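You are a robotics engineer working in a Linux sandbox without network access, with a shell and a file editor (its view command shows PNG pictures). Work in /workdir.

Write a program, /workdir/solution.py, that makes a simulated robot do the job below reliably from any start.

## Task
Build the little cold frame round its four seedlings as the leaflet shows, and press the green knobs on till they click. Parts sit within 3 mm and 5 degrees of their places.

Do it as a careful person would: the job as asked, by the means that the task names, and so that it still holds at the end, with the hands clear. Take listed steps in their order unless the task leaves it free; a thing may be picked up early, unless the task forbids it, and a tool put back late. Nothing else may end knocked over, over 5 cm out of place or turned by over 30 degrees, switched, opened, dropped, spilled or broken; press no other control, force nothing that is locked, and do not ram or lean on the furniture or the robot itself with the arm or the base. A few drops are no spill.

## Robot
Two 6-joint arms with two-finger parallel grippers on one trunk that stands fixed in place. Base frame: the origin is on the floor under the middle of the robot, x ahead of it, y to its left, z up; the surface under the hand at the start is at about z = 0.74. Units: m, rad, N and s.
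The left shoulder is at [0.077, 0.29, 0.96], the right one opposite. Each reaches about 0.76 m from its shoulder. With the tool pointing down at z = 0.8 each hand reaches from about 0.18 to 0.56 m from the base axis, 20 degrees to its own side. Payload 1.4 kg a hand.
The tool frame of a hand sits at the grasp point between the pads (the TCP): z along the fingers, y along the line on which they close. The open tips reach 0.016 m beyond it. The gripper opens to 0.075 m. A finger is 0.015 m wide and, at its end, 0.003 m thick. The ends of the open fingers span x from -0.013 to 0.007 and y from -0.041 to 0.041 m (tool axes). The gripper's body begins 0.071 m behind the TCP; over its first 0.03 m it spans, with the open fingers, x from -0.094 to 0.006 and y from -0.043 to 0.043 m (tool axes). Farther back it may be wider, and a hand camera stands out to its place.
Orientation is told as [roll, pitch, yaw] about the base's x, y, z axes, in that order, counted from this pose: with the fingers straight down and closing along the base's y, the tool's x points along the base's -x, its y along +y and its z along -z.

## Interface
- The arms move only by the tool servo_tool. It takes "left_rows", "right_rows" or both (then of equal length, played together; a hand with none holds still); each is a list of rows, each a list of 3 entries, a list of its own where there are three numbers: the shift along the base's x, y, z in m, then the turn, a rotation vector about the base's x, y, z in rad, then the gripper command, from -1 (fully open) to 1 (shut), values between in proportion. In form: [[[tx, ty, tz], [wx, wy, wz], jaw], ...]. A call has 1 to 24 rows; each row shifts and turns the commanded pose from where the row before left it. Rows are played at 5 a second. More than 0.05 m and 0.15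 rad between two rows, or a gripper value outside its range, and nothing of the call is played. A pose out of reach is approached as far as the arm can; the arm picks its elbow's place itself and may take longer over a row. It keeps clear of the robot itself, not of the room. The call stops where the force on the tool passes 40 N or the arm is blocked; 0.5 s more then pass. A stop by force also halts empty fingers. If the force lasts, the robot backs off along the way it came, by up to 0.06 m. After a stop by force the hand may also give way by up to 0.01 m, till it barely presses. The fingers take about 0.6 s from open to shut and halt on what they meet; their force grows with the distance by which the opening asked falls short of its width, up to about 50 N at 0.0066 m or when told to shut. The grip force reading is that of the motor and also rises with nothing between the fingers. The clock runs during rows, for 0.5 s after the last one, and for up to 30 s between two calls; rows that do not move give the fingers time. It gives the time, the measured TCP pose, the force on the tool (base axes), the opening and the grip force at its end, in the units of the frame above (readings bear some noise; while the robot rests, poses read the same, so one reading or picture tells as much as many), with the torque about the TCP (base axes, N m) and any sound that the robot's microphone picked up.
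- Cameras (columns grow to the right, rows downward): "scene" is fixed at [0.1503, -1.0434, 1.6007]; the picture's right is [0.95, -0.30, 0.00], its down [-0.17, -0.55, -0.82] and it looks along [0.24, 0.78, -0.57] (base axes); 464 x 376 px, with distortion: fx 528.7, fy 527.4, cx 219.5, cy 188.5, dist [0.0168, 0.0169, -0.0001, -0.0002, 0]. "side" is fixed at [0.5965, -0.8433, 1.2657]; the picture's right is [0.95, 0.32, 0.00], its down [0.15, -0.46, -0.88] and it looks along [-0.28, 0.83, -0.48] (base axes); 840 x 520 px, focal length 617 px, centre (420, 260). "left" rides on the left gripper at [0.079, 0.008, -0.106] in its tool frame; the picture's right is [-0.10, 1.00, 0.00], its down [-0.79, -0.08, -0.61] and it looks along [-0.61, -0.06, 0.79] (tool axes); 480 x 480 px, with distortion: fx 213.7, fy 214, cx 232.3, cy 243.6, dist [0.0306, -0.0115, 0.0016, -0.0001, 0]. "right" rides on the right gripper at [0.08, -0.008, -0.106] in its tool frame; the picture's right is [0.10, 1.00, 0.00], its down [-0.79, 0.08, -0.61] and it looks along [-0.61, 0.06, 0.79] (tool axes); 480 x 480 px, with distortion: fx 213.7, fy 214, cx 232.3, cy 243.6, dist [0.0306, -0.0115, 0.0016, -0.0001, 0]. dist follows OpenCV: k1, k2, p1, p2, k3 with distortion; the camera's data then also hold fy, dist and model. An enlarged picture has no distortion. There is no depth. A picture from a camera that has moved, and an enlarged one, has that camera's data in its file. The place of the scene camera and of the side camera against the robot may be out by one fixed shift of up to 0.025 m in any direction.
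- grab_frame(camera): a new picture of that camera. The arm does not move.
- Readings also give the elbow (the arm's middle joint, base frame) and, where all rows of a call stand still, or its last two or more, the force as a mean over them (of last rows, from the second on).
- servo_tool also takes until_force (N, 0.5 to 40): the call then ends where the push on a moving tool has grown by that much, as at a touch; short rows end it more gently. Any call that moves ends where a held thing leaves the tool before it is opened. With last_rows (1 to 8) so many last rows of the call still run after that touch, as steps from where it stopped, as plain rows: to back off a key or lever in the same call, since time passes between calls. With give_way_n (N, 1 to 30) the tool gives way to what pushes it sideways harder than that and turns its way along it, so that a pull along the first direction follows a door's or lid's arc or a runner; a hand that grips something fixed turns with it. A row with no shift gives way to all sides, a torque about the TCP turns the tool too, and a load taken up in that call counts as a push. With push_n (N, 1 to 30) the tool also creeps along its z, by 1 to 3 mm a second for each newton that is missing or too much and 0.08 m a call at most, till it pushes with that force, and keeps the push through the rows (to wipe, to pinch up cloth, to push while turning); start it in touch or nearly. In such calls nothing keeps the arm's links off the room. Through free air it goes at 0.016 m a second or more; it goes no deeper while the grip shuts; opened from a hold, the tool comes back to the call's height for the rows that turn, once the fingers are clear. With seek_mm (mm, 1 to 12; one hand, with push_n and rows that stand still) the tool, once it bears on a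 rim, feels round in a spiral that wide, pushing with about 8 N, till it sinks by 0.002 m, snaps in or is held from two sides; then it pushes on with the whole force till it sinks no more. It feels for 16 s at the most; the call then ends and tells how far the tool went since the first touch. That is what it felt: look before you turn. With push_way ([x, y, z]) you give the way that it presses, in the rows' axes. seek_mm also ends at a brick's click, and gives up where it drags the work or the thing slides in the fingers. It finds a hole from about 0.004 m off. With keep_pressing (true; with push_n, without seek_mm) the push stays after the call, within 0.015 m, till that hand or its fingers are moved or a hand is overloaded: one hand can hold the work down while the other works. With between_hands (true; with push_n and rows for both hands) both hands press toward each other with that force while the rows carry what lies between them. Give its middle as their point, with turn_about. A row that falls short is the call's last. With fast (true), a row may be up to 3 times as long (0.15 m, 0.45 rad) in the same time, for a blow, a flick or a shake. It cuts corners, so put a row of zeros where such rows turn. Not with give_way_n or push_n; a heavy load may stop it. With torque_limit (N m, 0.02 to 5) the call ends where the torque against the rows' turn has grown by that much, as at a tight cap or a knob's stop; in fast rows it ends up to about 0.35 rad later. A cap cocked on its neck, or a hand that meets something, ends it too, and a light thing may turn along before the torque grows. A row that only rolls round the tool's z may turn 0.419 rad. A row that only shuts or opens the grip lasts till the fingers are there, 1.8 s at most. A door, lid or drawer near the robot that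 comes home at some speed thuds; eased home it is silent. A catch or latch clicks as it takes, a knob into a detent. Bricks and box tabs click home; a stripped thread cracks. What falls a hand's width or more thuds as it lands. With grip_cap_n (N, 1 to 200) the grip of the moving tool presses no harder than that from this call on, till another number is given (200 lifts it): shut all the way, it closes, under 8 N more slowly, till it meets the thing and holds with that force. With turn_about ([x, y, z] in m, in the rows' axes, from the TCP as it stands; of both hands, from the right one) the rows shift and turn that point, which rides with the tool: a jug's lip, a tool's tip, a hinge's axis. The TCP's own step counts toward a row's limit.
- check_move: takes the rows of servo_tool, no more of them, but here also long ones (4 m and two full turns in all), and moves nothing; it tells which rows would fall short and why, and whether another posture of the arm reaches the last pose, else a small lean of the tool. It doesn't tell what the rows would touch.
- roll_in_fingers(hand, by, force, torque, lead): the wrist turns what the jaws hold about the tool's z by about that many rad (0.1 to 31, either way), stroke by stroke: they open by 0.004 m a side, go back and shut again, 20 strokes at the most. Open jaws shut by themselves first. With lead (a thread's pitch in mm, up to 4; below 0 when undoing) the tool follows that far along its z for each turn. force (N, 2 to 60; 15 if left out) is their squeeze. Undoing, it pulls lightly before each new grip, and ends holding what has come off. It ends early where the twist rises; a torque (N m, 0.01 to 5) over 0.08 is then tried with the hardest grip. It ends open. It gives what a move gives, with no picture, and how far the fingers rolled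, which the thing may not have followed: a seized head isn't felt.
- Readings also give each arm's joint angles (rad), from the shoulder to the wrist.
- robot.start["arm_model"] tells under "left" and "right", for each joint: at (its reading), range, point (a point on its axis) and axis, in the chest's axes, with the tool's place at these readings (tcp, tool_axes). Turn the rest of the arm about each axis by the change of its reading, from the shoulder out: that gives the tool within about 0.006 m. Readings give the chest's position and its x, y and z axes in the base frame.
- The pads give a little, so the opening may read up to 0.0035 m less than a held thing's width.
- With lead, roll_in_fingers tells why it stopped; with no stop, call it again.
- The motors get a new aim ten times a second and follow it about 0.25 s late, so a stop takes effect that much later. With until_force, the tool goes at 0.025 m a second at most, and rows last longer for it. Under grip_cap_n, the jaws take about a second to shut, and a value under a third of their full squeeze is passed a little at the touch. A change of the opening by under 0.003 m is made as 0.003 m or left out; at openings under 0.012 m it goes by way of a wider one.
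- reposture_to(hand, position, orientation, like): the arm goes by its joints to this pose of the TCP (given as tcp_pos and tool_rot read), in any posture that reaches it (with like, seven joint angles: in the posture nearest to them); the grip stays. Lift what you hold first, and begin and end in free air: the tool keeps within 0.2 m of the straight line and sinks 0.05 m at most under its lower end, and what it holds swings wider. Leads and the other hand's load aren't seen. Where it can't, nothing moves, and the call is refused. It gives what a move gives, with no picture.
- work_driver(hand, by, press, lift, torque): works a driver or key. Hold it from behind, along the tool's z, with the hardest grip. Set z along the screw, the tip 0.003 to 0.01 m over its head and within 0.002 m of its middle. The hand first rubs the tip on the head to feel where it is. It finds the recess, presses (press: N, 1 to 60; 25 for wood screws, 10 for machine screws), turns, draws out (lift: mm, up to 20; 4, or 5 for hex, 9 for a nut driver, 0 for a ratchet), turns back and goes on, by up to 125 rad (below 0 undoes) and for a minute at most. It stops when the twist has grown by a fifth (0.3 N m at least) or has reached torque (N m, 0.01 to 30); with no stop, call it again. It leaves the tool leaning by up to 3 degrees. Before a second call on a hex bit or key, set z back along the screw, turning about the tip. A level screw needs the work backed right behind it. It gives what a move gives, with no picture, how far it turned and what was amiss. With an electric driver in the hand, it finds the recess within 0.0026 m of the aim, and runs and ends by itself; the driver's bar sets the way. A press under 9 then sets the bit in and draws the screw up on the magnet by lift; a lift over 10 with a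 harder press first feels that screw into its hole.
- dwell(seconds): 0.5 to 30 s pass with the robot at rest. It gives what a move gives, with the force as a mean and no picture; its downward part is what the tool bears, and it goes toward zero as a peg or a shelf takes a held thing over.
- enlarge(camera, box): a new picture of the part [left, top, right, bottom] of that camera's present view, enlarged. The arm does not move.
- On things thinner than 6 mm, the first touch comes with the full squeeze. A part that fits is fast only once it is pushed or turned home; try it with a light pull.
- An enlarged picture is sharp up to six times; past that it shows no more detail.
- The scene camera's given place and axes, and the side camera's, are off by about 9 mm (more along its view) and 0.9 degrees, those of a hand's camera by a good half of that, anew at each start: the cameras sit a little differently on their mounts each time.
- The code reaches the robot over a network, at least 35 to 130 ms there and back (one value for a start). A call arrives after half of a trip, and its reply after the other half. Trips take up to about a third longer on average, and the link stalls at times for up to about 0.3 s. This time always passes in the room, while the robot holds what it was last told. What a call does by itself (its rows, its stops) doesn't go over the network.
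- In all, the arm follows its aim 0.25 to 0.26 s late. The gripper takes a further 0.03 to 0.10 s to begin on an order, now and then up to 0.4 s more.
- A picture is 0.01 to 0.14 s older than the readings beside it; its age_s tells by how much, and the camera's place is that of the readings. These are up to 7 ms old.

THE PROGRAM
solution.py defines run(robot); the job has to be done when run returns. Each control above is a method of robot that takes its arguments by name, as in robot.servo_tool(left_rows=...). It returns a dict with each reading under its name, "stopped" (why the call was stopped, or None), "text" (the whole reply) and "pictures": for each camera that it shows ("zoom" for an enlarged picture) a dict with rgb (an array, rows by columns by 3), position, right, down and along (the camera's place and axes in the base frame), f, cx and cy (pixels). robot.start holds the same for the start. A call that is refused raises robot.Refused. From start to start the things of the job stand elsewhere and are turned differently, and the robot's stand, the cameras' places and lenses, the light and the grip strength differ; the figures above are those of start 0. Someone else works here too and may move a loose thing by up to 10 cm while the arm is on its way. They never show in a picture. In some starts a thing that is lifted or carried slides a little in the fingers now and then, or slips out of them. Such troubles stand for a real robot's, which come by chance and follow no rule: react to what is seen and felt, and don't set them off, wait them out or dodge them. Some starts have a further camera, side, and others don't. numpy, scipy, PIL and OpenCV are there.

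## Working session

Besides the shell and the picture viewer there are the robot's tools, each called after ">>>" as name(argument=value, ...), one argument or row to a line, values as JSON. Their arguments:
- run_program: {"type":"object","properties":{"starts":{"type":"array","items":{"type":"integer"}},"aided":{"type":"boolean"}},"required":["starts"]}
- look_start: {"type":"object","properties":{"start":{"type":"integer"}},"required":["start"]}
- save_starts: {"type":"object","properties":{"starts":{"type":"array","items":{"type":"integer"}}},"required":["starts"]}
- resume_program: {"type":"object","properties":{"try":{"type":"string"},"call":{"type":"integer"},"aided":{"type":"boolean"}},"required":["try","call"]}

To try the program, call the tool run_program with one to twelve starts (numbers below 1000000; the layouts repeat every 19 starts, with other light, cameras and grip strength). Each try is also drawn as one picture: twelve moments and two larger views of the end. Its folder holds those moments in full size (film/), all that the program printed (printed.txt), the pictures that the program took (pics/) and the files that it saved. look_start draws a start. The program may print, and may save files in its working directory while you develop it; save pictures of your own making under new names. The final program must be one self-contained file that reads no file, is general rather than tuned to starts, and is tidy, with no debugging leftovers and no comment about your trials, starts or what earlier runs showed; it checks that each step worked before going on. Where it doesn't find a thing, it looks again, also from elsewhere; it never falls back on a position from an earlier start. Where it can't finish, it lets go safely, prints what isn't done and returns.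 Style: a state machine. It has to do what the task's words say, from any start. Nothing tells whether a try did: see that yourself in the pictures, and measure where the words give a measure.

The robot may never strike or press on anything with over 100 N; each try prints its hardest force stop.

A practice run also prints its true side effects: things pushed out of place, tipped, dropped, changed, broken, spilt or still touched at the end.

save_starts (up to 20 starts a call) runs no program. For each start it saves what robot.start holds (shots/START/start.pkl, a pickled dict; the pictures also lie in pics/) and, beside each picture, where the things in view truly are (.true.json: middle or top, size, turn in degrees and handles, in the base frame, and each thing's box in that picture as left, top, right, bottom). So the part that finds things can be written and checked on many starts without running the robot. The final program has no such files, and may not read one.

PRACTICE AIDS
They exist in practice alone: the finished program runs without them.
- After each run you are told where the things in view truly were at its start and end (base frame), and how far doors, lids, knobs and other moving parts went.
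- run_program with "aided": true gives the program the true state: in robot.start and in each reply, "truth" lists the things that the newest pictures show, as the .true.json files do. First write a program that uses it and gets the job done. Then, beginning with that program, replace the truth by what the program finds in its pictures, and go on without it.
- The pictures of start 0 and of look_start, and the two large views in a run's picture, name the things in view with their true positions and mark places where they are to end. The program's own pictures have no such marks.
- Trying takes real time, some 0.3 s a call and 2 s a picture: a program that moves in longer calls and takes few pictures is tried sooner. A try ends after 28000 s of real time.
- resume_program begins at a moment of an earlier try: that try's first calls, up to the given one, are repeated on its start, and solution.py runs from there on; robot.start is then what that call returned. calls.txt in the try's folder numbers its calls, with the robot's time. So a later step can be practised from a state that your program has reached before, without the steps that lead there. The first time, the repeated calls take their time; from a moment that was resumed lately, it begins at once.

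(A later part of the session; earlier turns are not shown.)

```bash
cd /workdir/src; cat c_vision.py d_arm.py
```

```text
from b_shapes import *

# ----------------------------------------------------------------------------
# Vision: a colour search finds things, an edge fit measures them.
# ----------------------------------------------------------------------------

WORK_AREA = (0.18, 0.84), (-0.6, 0.68)
CELL = 4 * MM


def camera_pose(picture):
    pose = shift(*picture['position'])
    pose[:3, :3] = Rotation.from_matrix(np.transpose([picture[k] for k in ('right', 'down', 'along')])).as_matrix()
    return pose


def project(picture, pose, points):
    """Pixels and depths of points in the world, for a camera at the pose."""
    seen = carry(inverse(pose), points)
    depth = np.maximum(seen[..., 2], 0.005)
    return seen[..., :2] / depth[..., None] * picture['f'] + (picture['cx'], picture['cy']), depth


def lookup(image, pixels):
    flat = pixels.reshape(len(pixels), -1, 2).astype(np.float32)
    values = cv2.remap(image, flat, None, cv2.INTER_LINEAR, borderMode=cv2.BORDER_REPLICATE)
    return values.reshape(pixels.shape[:-1] + image.shape[2:])


def ramp(values, low, high):
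    return np.clip((values - low) / (high - low), 0, 1)


class View(Node):
    """A picture, its camera's pose, and the part of it that the robot's solids (screens) leave clear."""

    def __init__(self, picture, mount, hand=None, screens=(), table_colour=None):
        super().__init__(mount, hand)
        self.picture, self.table_colour = picture, table_colour
        self.rgb = picture['rgb'].astype(np.float32)
        self.maps = None
        self.clear = np.zeros(self.rgb.shape[:2], np.float32)
        self.clear[3:-3, 3:-3] = 1
        for corners in screens:
            pixels, depth = self.project(corners)
            if depth.max() > 0.02:
                cv2.fillConvexPoly(self.clear, cv2.convexHull(pixels.astype(np.int32)), 0)
        self.clear = cv2.erode(self.clear, np.ones((5, 5), np.uint8))

    def project(self, points):
        return project(self.picture, self.pose, points)

    def colours(self):
        """Warmth, greenness and brightness."""
        red, green, blue = np.moveaxis(np.log(cv2.GaussianBlur(self.rgb, (0, 0), 0.9) + 6), 2, 0)
        return np.dstack([red - blue, green - (red + blue) / 2, (red + green + blue) / 3])

    def measure_table(self):
        pixels = self.project(grid(np.arange(0.25, 0.7, 0.01), np.arange(-0.45, 0.5, 0.01), [TABLE]))[0]
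        colours = lookup(self.colours(), pixels)[lookup(self.clear, pixels) > 0.5]
        wood = colours[colours[:, 0] > np.percentile(colours[:, 0], 70) - 0.15]
        self.table_colour = np.median(wood, 0)

    def colour_map(self, name):
        if self.maps is None:
            warm, green, light = np.moveaxis(self.colours() - self.table_colour.astype(np.float32), 2, 0)
            cold, plant = ramp(warm, -0.1, -0.3), ramp(green, 0.13, 0.25)
            self.maps = {'pale': cold * (1 - plant) * ramp(light, -0.8, -0.4), 'dark': ramp(light, -0.25, -0.6),
                         'pine': ramp(green, 0.02, 0.055) * ramp(warm, -0.3, -0.12) * ramp(light, -0.4, -0.1) * (1 - plant),
                         'knob': plant * ramp(warm, -0.2, -0.4), 'leaf': plant * ramp(warm, -0.4, -0.2)}
        return self.maps[name]


def search(shape, views, level=TABLE, count=4):
    """Upright poses at which the shape's colour marks match the views, the best first, with their scores."""
    pad = int(max(norm(points[:, :2]).max() for _, _, points in shape.marks) / CELL) + 2
    xs, ys = [np.arange(low - pad * CELL, high + pad * CELL, CELL) for low, high in WORK_AREA]
    plane = np.dstack([*np.meshgrid(xs, ys, indexing='ij'), np.zeros((len(xs), len(ys)))])
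    layers = {}
    for name, z in {(name, z) for name, _, points in shape.marks for z in points[:, 2]}:
        total, weight = 0.0, 1e-3
        for view in views:
            pixels, depth = view.project(plane + (0, 0, level + z))
            trust = lookup(view.clear, pixels) * (0.4 / np.maximum(depth, 0.2)).astype(np.float32)
            total, weight = total + trust * lookup(view.colour_map(name), pixels), weight + trust
        layers[name, z] = total / weight
    yaws = np.arange(0, shape.symmetry, 6 * DEG) if shape.symmetry else [0.0]
    scores = np.zeros((len(yaws), len(xs) - 2 * pad, len(ys) - 2 * pad), np.float32)
    for score, yaw in zip(scores, yaws):
        for name, weight, points in shape.marks:
            for (i, j), z in zip(np.round(carry(turn('z', yaw), points)[:, :2] / CELL).astype(int) + pad, points[:, 2]):
                score += layers[name, z][i:i + score.shape[0], j:j + score.shape[1]] * (weight / len(points))
    scores /= sum(weight for _, weight, _ in shape.marks if weight > 0)
    found, apart = [], int(min(shape.radius, 0.04) / CELL) + 1
    for _ in range(count):
        k, i, j = np.unravel_index(scores.argmax(), scores.shape)
        found.append((shift(xs[i + pad], ys[j + pad], level) @ turn('z', yaws[k]), float(scores[k, i, j])))
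        scores[:, max(i - apart, 0):i + apart, max(j - apart, 0):j + apart] = -1
    return found


def spread(x=0.0, y=0.0, z=0.0, roll=0.0, pitch=0.0, yaw=0.0, about=None):
    """How far a pose may be off (mm and degrees), along and about the axes of a frame in the thing."""
    sizes = np.array([x * MM, y * MM, z * MM, roll * DEG, pitch * DEG, yaw * DEG])
    axes, pivot = (np.eye(3), np.zeros(3)) if about is None else (about[:3, :3], about[:3, 3])
    columns = np.block([[axes, np.cross(pivot, axes.T).T], [np.zeros((3, 3)), axes]])
    return (columns * sizes)[:, sizes > 0]


def visible_edges(thing, view, others):
    """The thing's edge samples that nothing hides in the view."""
    eye = view.pose[:3, 3]
    own_eye = carry(inverse(thing.pose), eye[None])[0]
    edges = thing.shape.edges_from(own_eye)
    edges = edges[~thing.shape.opaque.hides(edges[:, :3], own_eye, -0.25 * MM)]
    places = carry(thing.pose, edges[:, :3])
    shown = lookup(view.clear, view.project(places)[0]) > 0.5
    rays = unit(places - eye)
    for other in others:
        centre = other.middle() - eye
        near = shown & (norm(np.cross(rays, centre)) < other.shape.radius + 0.002)
        if other is not thing and near.any():
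            shown[near] = ~other.hides(places[near] - 0.002 * rays[near], eye)
    return edges[shown]


class Probe:
    """The edges that a view shows across a thing's edge samples, and how a change of pose moves the samples."""

    def __init__(self, thing, view, edges):
        local = inverse(view.pose) @ thing.pose
        points, along = carry(local, edges[:, :3]), edges[:, 3:6] @ local[:3, :3].T
        depth, focal = np.maximum(points[:, 2:], 0.005), view.picture['f']
        flat = points[:, :2] / depth
        self.tangent = unit(along[:, :2] - flat * along[:, 2:])
        self.normal = self.tangent[:, ::-1] * (1, -1)
        self.pixels = flat * focal + (view.picture['cx'], view.picture['cy'])
        self.pull = np.hstack([self.normal, -(self.normal * flat).sum(1, keepdims=True)]) * focal / depth
        self.thing, self.view, self.points, self.tints = thing, view, points, edges[:, 6:]

    def jacobian(self, node):
        local = inverse(node.pose) @ self.view.pose
        pull = self.pull @ local[:3, :3].T * (self.thing.rides_on(node) - self.view.rides_on(node))
        return np.hstack([pull, np.cross(carry(local, self.points), pull)])

    def scan(self, half):
        """Offsets (pixels) of the edges within half a width, and their strengths from 0 to 1."""
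        offsets = np.arange(-half - 1, half + 1.01, 0.5)
        across = self.pixels[:, None] + offsets[:, None] * self.normal[:, None]
        profile = sum(lookup(self.view.rgb, across + k * self.tangent[:, None]) for k in (-1.5, -0.5, 0.5, 1.5)) / 4
        slope = profile[:, 2:] - profile[:, :-2]
        size = norm(slope) * (np.einsum('nkc,nc->nk', slope, self.tints) >= 0)
        size = cv2.GaussianBlur(size, (5, 1), 1.0)
        before, middle, after = size[:, :-2], size[:, 1:-1], size[:, 2:]
        peak = (middle > before) & (middle >= after)
        exact = offsets[2:-2] + peak * 0.25 * (before - after) / np.minimum(before - 2 * middle + after, -1e-6)
        contrast = middle / (profile[:, 2:-2].mean(2) + 40)
        return exact, peak * ramp(contrast, 0.015, 0.1)


def attract(jacobian, trust, offsets, strengths, start, steps, widths):
    """Draws each of the trial steps toward the nearest edges. Gives the best one, and how well each sample lies on an edge."""
    rows, middle = np.arange(len(jacobian)), (offsets.shape[1] - 1) / 2
    pairs = (jacobian[:, :, None] * jacobian[:, None]).reshape(len(rows), -1)
    for width in widths:
        bell = np.exp(-0.5 * (np.arange(-int(6 * width), int(6 * width) + 1) / (2 * width)) ** 2)[None]
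        pull, aim = [cv2.filter2D(table, -1, bell, borderType=cv2.BORDER_CONSTANT)
                     for table in (strengths.astype(float), strengths * offsets)]
        for _ in range(3):
            bins = np.round(2 * steps @ jacobian.T + middle).astype(int).clip(0, offsets.shape[1] - 1)
            support = pull[rows, bins].clip(1e-6, None)
            weights = support / (support + 0.3) * trust / (0.35 * width) ** 2
            normal = (weights @ pairs).reshape(len(steps), len(start), -1) + np.eye(len(start))
            slope = (weights * aim[rows, bins] / support) @ jacobian - start
            steps = np.linalg.solve(normal, slope[..., None])[..., 0]
    best = (support.clip(0, 1) @ trust - 0.08 * norm(steps + start) ** 2).argmax()
    return steps[best], support[best].clip(0, 1)


def fit(freedoms, things, views, others=()):
    """Moves nodes within their freedoms till the things' edges match the views. Gives each thing's matching share."""
    owners = np.repeat(range(len(freedoms)), [freedom.shape[1] for freedom in freedoms.values()])
    amounts, random = np.zeros(len(owners)), np.random.default_rng(0)
    for boldness, count in ((1.0, 100), (0.2, 20), (0.0, 1)):
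        seen = [(thing, view, visible_edges(thing, view, others)) for thing in things for view in views]
        probes = [Probe(*sighting) for sighting in seen if len(sighting[2]) >= 8]
        if not probes:
            return np.zeros(len(things))
        jacobian = np.block([[probe.jacobian(node) @ freedom for node, freedom in freedoms.items()] for probe in probes])
        sizes = np.array([len(probe.pixels) for probe in probes])
        doubt = min(boldness * np.percentile(norm(jacobian), 80), 25.0)
        offsets, strengths = [np.vstack(part) for part in zip(*[probe.scan(int(2.5 * doubt) + 4) for probe in probes])]
        trust, step = np.repeat(20 / np.maximum(sizes, 60), sizes), 0 * amounts
        widths = np.geomspace(max(doubt / 4, 1.0), 1.0 if boldness else 0.7, 3)
        for owner in range(len(freedoms) if boldness else 1):
            steps = np.where(owners == owner, random.normal(0, 1.1 * boldness, (count, len(owners))), step)
            steps[0] = step
            step, support = attract(jacobian, trust, offsets, strengths, amounts, steps, widths)
        for owner, (node, freedom) in enumerate(freedoms.items()):
            node.offset = node.offset @ twist(freedom @ step[owners == owner])
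        amounts += step
    sampled = np.repeat([things.index(probe.thing) for probe in probes], sizes)
    return np.bincount(sampled, support, len(things)) / np.bincount(sampled, None, len(things)).clip(40, None)


def groove_signs(post, view, others):
    """For each side of the post: above 0 where the view shows a dark groove, below 0 where it shows none."""
    signs, eye = np.zeros(4), view.pose[:3, 3]
    for side, (spots, axis) in itertools.product(range(4), ((grid([11], [0], range(15, 90, 10)), 0),
                                                             (grid((8, 9, 10), [0], [POST_HEIGHT]), 2))):
        pose = post.pose @ turn('z', side * 90 * DEG)
        points = carry(pose, np.vstack([spots + (0, y, 0) for y in (0, -7, 7)]) * MM)
        rays, pixels = unit(eye - points), view.project(points)[0]
        shown = (rays @ pose[:3, axis] > 0.3) & (lookup(view.clear, pixels) > 0.5)
        for other in others:
            shown &= ~other.hides(points + 0.003 * rays, eye)
        shown = shown.reshape(3, -1).all(0)
        middle, *flanks = np.log(lookup(view.rgb, pixels).sum(1) + 10).reshape(3, -1)
        if shown.sum() > 1:
            signs[side] += np.clip(np.median((np.min(flanks, 0) - middle)[shown]) / 0.3 - 1, -1, 1)
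    return signs
from c_vision import *

# ----------------------------------------------------------------------------
# The arms: kinematics, solids and motion.
# ----------------------------------------------------------------------------

UPPER_ARM, FOREARM, WRIST, ELBOW_BEND = 0.264, 0.2522, 0.0739, 0.2402
FINGER_TIP = shift(0.044, 0, 0.1664)
LOWER = np.array([-2.583, -1.536, 0.035, -1.536, 0.035, -2.059])
UPPER = np.array([3.019, 2.059, 3.054, 1.536, 3.107, 2.059])
DOWN = turn('y', np.pi)
SHOULDER = shift(z=0.96)
OPEN = 0.075
STIFFNESS = np.array([300, 330, 400, 23, 23, 15])

FINGER_SECTIONS = [((-8, 7), 3, 16), ((-23, 8), 5, -2), ((-40, 10), 8, -20), ((-58, 11), 14, -35),
                   ((-92, 13), 18, -49), ((-92, 13), 18, -62)]
FINGER = Shape([np.vstack([grid(x, (0, y), [z]) for x, y, z in pair]) for pair in zip(FINGER_SECTIONS, FINGER_SECTIONS[1:])],
               [line((5.95, 2.88, 13), (5.9, 5.6, -2), ANY, 1), line((3, 0, 14.2), (-4, 0, 14.2), ANY, 1),
                line((-7.14, 0, 12), (-17.8, 0, 0), ANY, 1), line((4.55, 1.2, 16), (4.55, 1.9, 16), ANY, 0.15)], spacing=7)
FINGER.opaque = Shape([block(1, 1, (-61, -60))])
PALM = Shape([block((-94, 12), 48, (-95, -53)), drum((-190, 31), (-95, 31), x=-44), block((-14, 70), 12, (-112, -100)),
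              carry(shift(79, 0, -106) @ turn('y', -0.66), block(12, 20, 12))], spacing=14)
LINKS = [Shape([block(40, 40, (-40, 300))], spacing=40), Shape([block(42, 36, (-30, 280))], spacing=25),
         Shape([block((-92, 36), 36, (-30, 108))], spacing=20)]


def chain(side, joints):
    """Poses of the upper arm, the forearm, the wrist and the tool. The side is 1 on the right and -1 on the left."""
    q = np.moveaxis(joints, -1, 0)
    upper = shift(0.06, -0.3 * side) @ SHOULDER @ turn('z', side * q[0]) @ shift(0.02) @ turn('y', q[1])
    fore = upper @ shift(z=UPPER_ARM) @ turn('y', q[2] - ELBOW_BEND)
    wrist = fore @ shift(z=FOREARM) @ turn('y', q[3] + ELBOW_BEND)
    return upper, fore, wrist, wrist @ shift(z=WRIST) @ turn('x', side * (q[4] - np.pi / 2)) @ turn('z', side * q[5]) @ FINGER_TIP


def solve(side, tool):
    """Joint angles for a pose of the tool, and by how much the arm could stretch farther."""
    hand = inverse(shift(0.06, -0.3 * side) @ SHOULDER) @ tool @ inverse(FINGER_TIP)
    swing = np.arctan2(hand[..., 1, 3], hand[..., 0, 3])
    hand = turn('z', -swing) @ hand
    sway, pitch = -np.arcsin(hand[..., 1, 2].clip(-1, 1)), np.arctan2(hand[..., 0, 2], hand[..., 2, 2]) % (2 * np.pi)
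    roll = heading(turn('x', -sway) @ turn('y', -pitch) @ hand)
    out, up = hand[..., 0, 3] - 0.02 - WRIST * np.sin(pitch), hand[..., 2, 3] - WRIST * np.cos(pitch)
    span = np.hypot(out, up)
    elbow = np.arccos(((span ** 2 - UPPER_ARM ** 2 - FOREARM ** 2) / (2 * UPPER_ARM * FOREARM)).clip(-1, 1))
    lift = np.arctan2(out, up) - np.arctan2(FOREARM * np.sin(elbow), UPPER_ARM + FOREARM * np.cos(elbow))
    joints = [side * swing, lift, elbow + ELBOW_BEND, pitch - lift - elbow - ELBOW_BEND, side * sway + np.pi / 2, side * roll]
    return np.stack(joints, -1), UPPER_ARM + FOREARM - span


def hand_pose(point, bearing, tilt):
    """The tool at the point, leaning from the vertical so that the fingers point toward the bearing."""
    return shift(*np.moveaxis(np.asarray(point), -1, 0)) @ turn('z', bearing) @ turn('y', -tilt) @ DOWN


def finger_poses(opening):
    return shift(y=opening / 2), shift(y=-opening / 2) @ np.diag([1.0, -1.0, 1.0, 1.0])


STAND = Thing('stand', np.eye(4), shape=Shape([block((-170, 167), 440, (810, 862)), block((-75, 0), 40, (860, 1600)),
                                               block((10, 110), (250, 350), (860, 1000)),
                                               block((10, 110), (-350, -250), (860, 1000))], spacing=200))

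# What the readings leave out: joint offsets, the joints' give under the hand's weight, the seat of the
# camera, and the seat of the arm.
OFFSETS, GIVE, CAMERA_SEAT, ARM_SEAT = slice(0, 6), slice(6, 10), slice(10, 16), slice(16, 21)
ERROR_SIZES = np.array([0.02, 0.02, 0.02, 0.035, 0.025, 0.035] + [0.02] * 4 + [0.004, 0.004, 0.009] + [0.008] * 3
                       + [0.005, 0.003, 0.01, 0.01, 0.01])


def levers(side, joints):
    """How far the hand's weight hangs out from each of the four joints that bear it."""
    upper, fore, wrist, tool = chain(side, joints)
    weight = (tool @ shift(-0.04, 0, -0.1))[..., :3, 3]
    pivots = [(upper, 1), (fore, 1), (wrist, 1), (wrist @ shift(z=WRIST), 0)]
    return np.stack([np.cross(pose[..., :3, axis], weight - pose[..., :3, 3])[..., 2] * (-1 if axis else -side)
                     for pose, axis in pivots], -1)


class Arm:
    """One arm. Joints and poses are the true ones, as far as the calibration knows, unless named as read.

    The hand is a node at the tool, made anew after each move; views and the held thing ride on it.
    """

    def __init__(self, robot, name):
        self.robot, self.name, self.side = robot, name, 1 if name == 'right' else -1
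        self.reading, self.errors = robot.start, np.zeros(len(ERROR_SIZES))
        self.lens = {key: robot.start['pictures'][name][key] for key in ('f', 'cx', 'cy')}
        self.size = robot.start['pictures'][name]['rgb'].shape[0]
        self.given_mount = inverse(chain(self.side, self.read_joints())[3]) @ camera_pose(robot.start['pictures'][name])
        self.opening, self.table_colour, self.held, self.heard = self.read('width'), None, None, ''
        self.postures = self.sample_postures()
        self.renew_hand()

    def read(self, key):
        return self.reading[f'{self.name}_{key}']

    def read_joints(self):
        return np.delete(self.read('joint angles'), 2)

    def bend(self, joints, errors):
        sag = levers(self.side, joints) * errors[GIVE]
        return errors[OFFSETS] + np.insert(sag, [0, 4], 0, axis=-1)

    @staticmethod
    def seat(errors):
        return SHOULDER @ twist([*errors[ARM_SEAT], 0]) @ inverse(SHOULDER)

    def tool_at(self, read_joints, errors):
        return self.seat(errors) @ chain(self.side, read_joints + self.bend(read_joints, errors))[3]

    def mount_at(self, errors):
        return self.given_mount @ twist(errors[CAMERA_SEAT])

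    @property
    def joints(self):
        return self.read_joints() + self.bend(self.read_joints(), self.errors)

    @property
    def mount(self):
        return self.mount_at(self.errors)

    def renew_hand(self):
        self.hand = Node(self.frames(self.joints)[3])
        if self.held:
            self.held.parent = self.hand

    def frames(self, joints):
        return [self.seat(self.errors) @ pose for pose in chain(self.side, joints)]

    def as_read(self, joints):
        return joints - self.bend(joints - self.errors[OFFSETS], self.errors)

    def slack(self, joints):
        """The least angle left to a joint's stop or to the stretched elbow."""
        aim = self.as_read(joints)
        return np.minimum(np.minimum(aim - LOWER, UPPER - aim).min(-1), (aim[..., 2] - ELBOW_BEND) / 2 - 0.05)

    def posture(self, tool):
        """Joints for a pose of the tool, and their slack, which is below 0 where the pose is out of reach."""
        joints, spare = solve(self.side, inverse(self.seat(self.errors)) @ tool)
        return joints, np.where(spare > 0, self.slack(joints), spare - 0.1)

    def sample_postures(self):
        """A stock of postures over the table to choose viewpoints from."""
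        draw = np.random.default_rng(0).uniform((-1.2, 0.18, 0.83, -2.1, -0.3, -0.6), (1.4, 0.6, 1.16, 2.1, 0.9, 0.6), (40000, 6))
        swing, radius, height, bearing, tilt, sway = draw.T
        swing = swing * self.side
        points = np.stack([0.06 + radius * np.cos(swing), radius * np.sin(swing) - 0.3 * self.side, height], 1)
        joints, slack = self.posture(hand_pose(points, swing + bearing, tilt) @ turn('x', sway))
        return joints[(slack > 0.12) & (points[:, 0] > 0.22) & (abs(points[:, 1]) < 0.5)]

    def cameras(self, postures):
        return self.frames(postures)[3] @ self.mount

    def in_sight(self, postures, points):
        """For each posture and point: whether the camera has it clear of the fingers, and how far away it is."""
        cameras = self.cameras(postures)
        pixels = project(self.lens, cameras, points)[0] / self.size
        limit = np.clip(0.42 + 0.9 * (abs(pixels[..., 0] - 0.5) - 0.15), 0.42, 0.6)
        shown = (abs(pixels[..., 0] - 0.5) < 0.46) & (pixels[..., 1] > 0.04) & (pixels[..., 1] < limit)
        return shown, norm(points - cameras[:, None, :3, 3])

    def parts(self, joints=None, opening=None):
        """The fingers, the palm and the links, as things."""
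        *links, tool = self.frames(self.joints if joints is None else joints)
        fingers = finger_poses(max(self.read('width'), self.opening) if opening is None else opening)
        return ([Thing('finger', tool @ pose, shape=FINGER) for pose in fingers] + [Thing('palm', tool, shape=PALM)]
                + [Thing('link', pose, shape=shape) for pose, shape in zip(links, LINKS)])

    def servo(self, rows, **options):
        try:
            self.reading = self.robot.servo_tool(**{f'{self.name}_rows': rows}, **options)
        except self.robot.Refused as refusal:
            return str(refusal)
        self.heard += str(self.reading.get('heard') or '')
        self.renew_hand()
        return self.reading['stopped']

    def play(self, steps, speed=1.0, **options):
        """Plays steps of the commanded pose. Tells why the arm stopped, if it did."""
        jaw = float(np.clip(1 - 2 * self.opening / OPEN, -1, 1))
        rows = []
        for step in steps:
            count = int(max(norm(step[:3]) / 0.049, norm(step[3:]) / 0.147) / speed) + 1
            rows += [[(step[:3] / count).tolist(), (step[3:] / count).tolist(), jaw]] * count
        for first in range(0, len(rows), 24):
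            stop = self.servo(rows[first:first + 24], **options)
            if stop:
                return stop
        return None

    def steps_through(self, postures):
        poses = chain(self.side, self.as_read(np.vstack([self.joints, postures])))[3]
        return step_between(poses[:-1], poses[1:])

    def swing(self, legs):
        """Straight moves of the joints from posture to posture, with a short rest between them."""
        stations, postures = [self.joints, *legs], []
        for start, end in zip(stations, stations[1:]):
            path = np.linspace(start, end, 200)
            steps = self.steps_through(path)[1:]
            rows = np.cumsum(np.maximum(norm(steps[:, :3]) / 0.044, norm(steps[:, 3:]) / 0.132))
            cuts = np.searchsorted(rows, np.linspace(0, rows[-1], int(rows[-1]) + 2)[1:-1])
            postures += [*path[cuts + 1], end, end]
        return self.play(self.steps_through(postures[:-1]))

    def glide(self, steps, **options):
        """Straight moves of the hand; each step counts from where it is now."""
        return self.play(self.steps_through(self.posture(stepped(self.frames(self.joints)[3], steps))[0]), 0.6, **options)

    def bring(self, tool, **options):
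        """Takes the hand to a pose near by, sideways before downward, and nudges it till the readings show it there."""
        step = step_between(self.hand.pose, tool)
        goal = stepped(self.frames(self.joints)[3], step)
        stop = self.glide([step * (1, 1, 0, 1, 1, 1), step] if step[2] < -0.01 else [step], **options)
        for _ in range(3):
            step = step_between(self.hand.pose, goal)
            if stop or norm(step * (1, 1, 0.3, 0.06, 0.06, 0.06)) < 0.7 * MM:
                break
            stop = self.glide([step * (0.7, 0.7, 0.4, 0.7, 0.7, 0.7)], **options)
        return stop

    def rise(self, height, **options):
        return self.glide([[0, 0, height, 0, 0, 0]], **options)

    def load(self):
        return self.read('wrist_force')[2]

    def bear(self, force, anchor):
        """Presses straight down with about this force and keeps the hand over the anchor pose.

        Each joint is led by as much as it will give; else the soft wrist would swerve and drag the work along.
        """
        tool = self.frames(self.joints)[3]
        lifts = (self.frames(self.joints + 1e-4 * np.eye(6))[3][:, 2, 3] - tool[2, 3]) / 1e-4
        lead = np.clip(self.load() - force, -6, 12) * lifts / STIFFNESS
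        over = stepped(tool, step_between(tool, anchor) * (0.6, 0.6, 0, 0.6, 0.6, 0.6))
        return self.play([*self.steps_through([self.posture(over)[0] + lead]), *np.zeros((2, 6))], 0.15)

    def snap(self, points, margin):
        """A picture without distortion from the hand's camera, enlarged to the points and a margin in pixels."""
        low, high = np.zeros(2), np.full(2, float(self.size))
        if points is not None:
            pixels = project(self.lens, self.hand.pose @ self.mount, points)[0].clip(0, self.size)
            half = np.clip(np.ptp(pixels, axis=0).max() / 2 + margin, 50, self.size / 2)
            middle = np.clip((pixels.min(0) + pixels.max(0)) / 2, half, self.size - half)
            low, high = middle - half, middle + half
        return self.robot.enlarge(camera=self.name, box=[int(v) for v in (*low, *high)])['pictures']['zoom']

    def grip(self, opening, **options):
        self.opening = opening
        self.play(np.zeros((1, 6)), **options)

    def room(self, joints, obstacles, table=True):
        """How far the hand, the wrist, the forearm and the held thing keep from the obstacles."""
        parts = self.parts(joints)
        if self.held:
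            parts.append(Thing(self.held.kind, parts[2].pose @ self.held.offset))
        return clearance(parts[:3] + parts[4:], obstacles, table)

    def route(self, goal, obstacles, margin=0.015):
        """The shortest chain of straight joint moves to the goal that keeps clear, or None."""
        ends, weights = np.stack([self.joints, goal]), np.array([3, 3, 2, 1.3, 1, 0.7])
        tight = self.room(ends, obstacles)

        def clear(path):
            away = norm(self.frames(path)[3][:, None, :3, 3] - self.frames(ends)[3][:, :3, 3])
            needed = np.minimum((tight - 0.002 + 0.15 * away).min(1), margin)
            level = self.held is None or lean(self.frames(path)[3] @ self.held.offset) < max(25 * DEG, lean(self.held.pose) + 0.1)
            return (self.room(path, obstacles) >= needed) & level

        def passable(start, end):
            count = int(norm((end - start) * weights) / 0.1) + 3
            path = np.linspace(start, end, count)
            return all(clear(path[k::4]).all() for k in (2, 0, 1, 3) if k < count)

        if passable(*ends):
            return [goal]
        random = np.random.default_rng(0)
        for scatter in (0.06, 0.15, 0.3):
            blend = random.uniform(-0.3, 1.3, (150, 1)).clip(0, 1)
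            nodes = ends[0] + blend * (ends[1] - ends[0]) + random.normal(0, scatter, (150, 6)) / weights * 2
            nodes[:, 1:3] -= random.uniform(0, 0.25 + scatter, (150, 2)) * (1, 0.5)
            nodes = nodes[self.slack(nodes) > 0.02]
            nodes = np.vstack([ends, nodes[clear(nodes)][:60]])
            lengths, checked = norm((nodes[:, None] - nodes) * weights) + 0.5, {(0, 1): False}
            lengths[0, 1] = np.inf
            while len(checked) < 150:
                before = dijkstra(lengths, indices=0, return_predecessors=True)[1]
                order = [1]
                while order[0] > 0:
                    order.insert(0, before[order[0]])
                if order[0] < 0:
                    break
                for leg in zip(order, order[1:]):
                    if leg not in checked:
                        checked[leg] = passable(*nodes[list(leg)])
                    if not checked[leg]:
                        lengths[leg] = np.inf
                        break
                else:
                    return list(nodes[order[1:]])
        return None
```

```bash
cd /workdir/src; cat e_bench.py
```

```text
from d_arm import *

# ----------------------------------------------------------------------------
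# The bench: both arms, the things on the table, and ways to look at them.
# ----------------------------------------------------------------------------

PARKED = np.array([-0.5, 0.0, 1.55, 1.4, np.pi / 2, -0.5])
UNSEEN = Thing('unseen', np.eye(4), shape=Shape([
    block((170, 900), 800, (740, 890)),
    np.vstack([block((520, 900), 800, [740] * 2), block((670, 900), 800, [1000] * 2)])], spacing=400))
FINGER_TIPS = np.array([[0.004, OPEN / 2, 0.012], [0.004, -OPEN / 2, 0.012]])
FOUND = 0.3
HAND_DOUBT = spread(1.5, 1.5, 1.0, 0.3, 0.3, 0.3, about=shift(0.05, 0, -0.1))

# For each kind that stands on the table: how many there are, and the least score of a match.
STOCK = {'leaflet': (1, 0.6), 'frame': (1, 0.7), 'post rack': (1, 0.55), 'pane rack': (1, 0.5),
         'lid': (2, 0.72), 'pot': (4, 0.55), 'knob': (4, 0.3)}


def holder_doubt(thing):
    """How a thing may stand otherwise in its holder, or on the table if it has none."""
    if thing.parent is None:
        return spread(4, 4, 0.5, 0.2, 0.2, 3 * bool(thing.shape.symmetry))
    return spread(2.5, 0.4, 0.3, 2, 0.2, 0.4) if 'pane' in thing.kind else spread(0.7, 0.7, 0.4, 0.4, 0.4, 1.5)


class Trouble(Exception):
    """A step did not work."""


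class Bench:
    def __init__(self, robot):
        self.arms = [Arm(robot, 'left'), Arm(robot, 'right')]
        self.things = []
        self.base = None
        self.grooves = collections.defaultdict(float)

    def all(self, kind):
        return [thing for thing in self.things if thing.kind == kind]

    def racks(self):
        return self.all('post rack') + self.all('pane rack')

    def missing(self):
        return [kind for kind, (count, _) in STOCK.items() if len(self.all(kind)) < count]

    def riders(self, node):
        return [thing for thing in self.things if thing.rides_on(node)]

    def other(self, arm):
        return self.arms[arm is self.arms[0]]

    def obstacles(self, arm):
        unseen = [] if self.all('leaflet') and len(self.racks()) == 2 else [UNSEEN]
        return [thing for thing in self.things if thing is not arm.held] + [STAND] + unseen + self.other(arm).parts()

    # Getting about.

    def travel(self, arm, joints):
        legs = arm.route(joints, self.obstacles(arm))
        if legs is None and self.park(self.other(arm)):
            legs = arm.route(joints, self.obstacles(arm))
        if legs is None:
            raise Trouble(f'the {arm.name} arm finds no clear way')
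        stop = arm.swing(legs)
        if stop:
            raise Trouble(f'the {arm.name} arm was stopped on its way: {stop}')

    def park(self, arm):
        """Takes the arm out of the way if it can. Tells whether it moved."""
        legs = abs(arm.joints - PARKED).max() > 0.15 and arm.route(PARKED, self.obstacles(arm))
        return bool(legs) and not arm.swing(legs)

    def make_way(self, arm, postures):
        if arm.room(postures, self.other(arm).parts(), table=False).min() < 0.03:
            self.park(self.other(arm))

    def tour(self, arm, postures):
        """Takes the arm to each of the postures, always to the nearest one next."""
        left = list(postures)
        while left:
            self.travel(arm, left.pop(int(np.argmin(norm(np.array(left) - arm.joints)))))
            yield

    # Looking.

    def look(self, arm, points=None, margin=12):
        """A view from the arm's camera, enlarged to the points."""
        parts = arm.parts()[:3] + self.other(arm).parts()
        screens = [carry(part.pose, solid) for part in parts for solid in part.shape.solids[:2 if part is parts[2] else None]]
        view = View(arm.snap(points, margin), arm.mount, arm.hand, screens, arm.table_colour)
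        if points is None and arm.table_colour is None:
            view.measure_table()
            arm.table_colour = view.table_colour
        return view

    def first_clear(self, arm, postures, costs, points=None):
        """The cheapest of the postures in which the arm has room, and from which the other arm leaves the points in view."""
        order = np.argsort(costs)[:np.isfinite(costs).sum()]
        screens = [] if points is None else self.other(arm).parts()[2:]
        for first in range(0, min(len(order), 1500), 20):
            batch = order[first:first + 20]
            for k in batch[arm.room(postures[batch], self.obstacles(arm)) > 0.025]:
                eye = arm.cameras(postures[k])[:3, 3]
                if sum(screen.hides(points, eye).mean() for screen in screens) < 0.15:
                    return k
        raise Trouble(f'the {arm.name} arm finds no place to look from')

    def cover(self, arm, points, count):
        """Postures that together show the points from near by, each from several places."""
        postures = arm.postures[arm.frames(arm.postures)[3][:, 2, 3] > 0.98]
        shown, distance = arm.in_sight(postures, points)
        eyes, chosen = arm.cameras(postures)[:, :3, 3], []
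        steepness = (eyes[:, 2:] - points[:, 2]) / distance
        worth, need = shown * ramp(distance, 0.8, 0.5) * ramp(steepness, 0.45, 0.8), np.ones(len(points))
        for _ in range(count):
            fresh = np.all([norm(eyes - eyes[k]) > 0.1 for k in chosen], axis=0)
            chosen.append(self.first_clear(arm, postures, -(worth @ need) * fresh))
            need *= 1 - 0.6 * worth[chosen[-1]]
        return postures[chosen]

    def watch(self, arm, points, elevation=50 * DEG, across=None):
        """Takes the arm to where it sees the points well, obliquely to the direction across."""
        postures = np.vstack([arm.joints, arm.postures])
        shown, distance = arm.in_sight(postures, points)
        sights = unit(arm.cameras(postures)[:, :3, 3] - points.mean(0))
        costs = 20 * (1 - shown.mean(1)) + distance.mean(1).clip(0.22, None) / 0.08 + 0.3 * norm(postures - arm.joints)
        costs += ((np.arcsin(sights[:, 2]) - elevation) / (15 * DEG)) ** 2
        if across is not None:
            costs += 10 * (abs(unit(sights[:, :2]) @ unit(across[:2])) - 0.4) ** 2
        costs[0] -= 1.0
        best = self.first_clear(arm, postures, costs, points)
        if best:
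            self.travel(arm, postures[best])

    def nearer_arm(self, point):
        return self.arms[int(point[1] < 0)]

    # Calibration.

    def sight_fingers(self, arm):
        """Where the tips of the open fingers are in the camera's frame, or None."""
        arm.grip(OPEN)
        picture = arm.snap(carry(arm.hand.pose, block((-10, 7), 42, (-15, 16)) * MM), 20)
        fingers = [Thing('finger', pose, arm.hand, FINGER) for pose in finger_poses(OPEN)]
        for depth in (0, 10, -10, 20, -20):
            view = View(picture, arm.mount @ shift(z=depth * MM), arm.hand)
            for size in (1.0, 0.3):
                shares = fit({view: size * spread(4, 4, 4, 0.5, 0.5, 0.5)}, fingers, [view])
            if shares.min() > 0.55:
                return carry(inverse(view.offset), FINGER_TIPS)
        return None

    def sight_base(self, view):
        """The base's pose as a view from an arm that is not yet calibrated has it, or None."""
        found = search(SHAPES['base'], [view], level=TABLE + BOARD * MM, count=1)[0][0]
        for yaw in (0, 90, 12, -12, 45, -45):
            base = Thing('base', found @ turn('z', yaw * DEG))
            ray = unit((inverse(base.pose) @ view.pose)[:3, 3])
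            if fit({base: np.c_[spread(8, 8, 8, 3, 3, 4), np.r_[0.03 * ray, 0, 0, 0]]}, [base], [view]) > 0.75:
                fit({base: spread(5, 5, 5, 2, 2, 2)}, [base], [view])
                return base.pose
        return None

    def varied_postures(self, arm, count):
        """Postures that show the whole base and differ as much as they can."""
        shown, distance = arm.in_sight(arm.postures, self.base.corners())
        steep = arm.cameras(arm.postures)[:, 2, 3] - TABLE > 0.55 * distance.mean(1)
        postures = arm.postures[shown.all(1) & steep & (distance.mean(1) < 0.5)]
        apart, chosen = norm(postures - postures.mean(0)), []
        for _ in range(count):
            chosen.append(postures[self.first_clear(arm, postures, -apart)])
            apart = np.min([norm((postures - joints) * (2, 2, 2, 2, 2, 0.7)) for joints in chosen], axis=0)
        return chosen

    def calibrate(self, sightings, tips):
        """Finds the arms' errors and the base's place. Gives the misfit of each sighting.

        sightings: (arm, read joints, the base in the camera); tips: for each arm, its finger tips in the camera.
        """
        def unpack(values):
            errors = dict(zip(self.arms, values[3:].reshape(2, -1) * ERROR_SIZES))
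            return shift(*values[:2], TABLE + BOARD * MM) @ turn('z', values[2]), errors

        def misfits(values):
            base, errors = unpack(values)
            poses = [arm.tool_at(joints, errors[arm]) @ arm.mount_at(errors[arm]) @ seen for arm, joints, seen in sightings]
            of_base = untwist(inverse(base) @ np.array(poses)) / ([0.8 * MM] * 3 + [0.15 * DEG] * 3)
            of_tips = [(carry(arm.mount_at(errors[arm]), seen) - FINGER_TIPS) / (0.2 * MM) for arm, seen in tips.items()]
            return np.r_[of_base.ravel(), np.ravel(of_tips), values[3:]]

        start = np.r_[self.base.pose[:2, 3], heading(self.base.pose), np.ravel([arm.errors / ERROR_SIZES for arm in self.arms])]
        solution = least_squares(misfits, start, loss='soft_l1', f_scale=2.5, x_scale='jac')
        self.base.offset, errors = unpack(solution.x)
        for arm in self.arms:
            arm.errors = errors[arm]
            arm.renew_hand()
        return norm(solution.fun[:6 * len(sightings)].reshape(-1, 6))

    # Finding things.

    def spot(self, kind, views):
        """Adds the things of the kind that the views show and that are missing from the known ones."""
        count, least = STOCK[kind]
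        for pose, score in search(SHAPES[kind], views, count=count + 2):
            known = self.all(kind)
            if score > least and len(known) < count and all(norm((pose - thing.pose)[:2, 3]) > 0.025 for thing in known):
                thing = Thing(kind, pose)
                fit({thing: spread(6, 6, yaw=4 * bool(thing.shape.symmetry))}, [thing], views, self.things)
                self.things.append(thing)
                if 'rack' in kind:
                    self.fill_rack(thing)

    def face_post(self, post, views):
        """Turns the post so that its grooves are where the views so far show them. Gives the quarter turns."""
        signs = self.grooves[post] + sum(groove_signs(post, view, self.things) for view in views)
        quarters = int(np.argmax(signs + np.roll(signs, -1)))
        post.offset = post.offset @ turn('z', quarters * 90 * DEG)
        self.grooves[post] = np.roll(signs, -quarters)
        return quarters

    def faces_known(self, post):
        return (self.grooves[post][:2] - self.grooves[post][2:]).min() > 0.8

    def find_again(self, holder, views):
        """Moves the base or a rack to where the views show it."""
        known, trials = holder.offset, []
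        for pose in [known] + [pose for pose, _ in search(holder.shape, views, level=known[2, 3], count=3)]:
            holder.offset = pose @ turn('z', np.pi * (pose[:2, 0] @ known[:2, 0] < 0))
            share = fit({holder: spread(6, 6, yaw=4)}, [holder], views, self.things)[0]
            trials.append((share + 0.1 * (pose is known), holder.offset))
        holder.offset = max(trials, key=lambda trial: trial[0])[1]

    def fill_rack(self, rack):
        if rack.kind == 'post rack':
            self.things += [Thing('post', shift(0, y * MM, BOARD * MM), rack) for y in POST_HOLES]
        else:
            self.things += [Thing('long pane' if y > 0 else 'short pane', shift(0, y * MM, SLOT_FLOOR * MM), rack) for y in PANE_SLOTS]

    def check_rack(self, rack):
        """Measures a rack and its parts from near by, from further places where a view leaves doubts."""
        parts = [thing for thing in self.riders(rack) if thing is not rack]
        posts = [part for part in parts if part.kind == 'post']
        points = np.vstack([part.corners() for part in parts + [rack]])
        arm = self.nearer_arm(points.mean(0))
        for elevation in (60, 80, 45):
            self.watch(arm, points[::max(1, len(points) // 30)], elevation * DEG)
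            views = [self.look(arm, points, 30)]
            for size in (2.0, 0.5):
                shares = list(fit({rack: size * spread(4, 4, 0.5, yaw=2)}, [rack], views, self.things))
            shares += [fit({part: holder_doubt(part)}, [part], views, self.things)[0] for part in parts]
            for post in posts:
                self.face_post(post, views)
            if min(shares) > FOUND and all(map(self.faces_known, posts)):
                return
```

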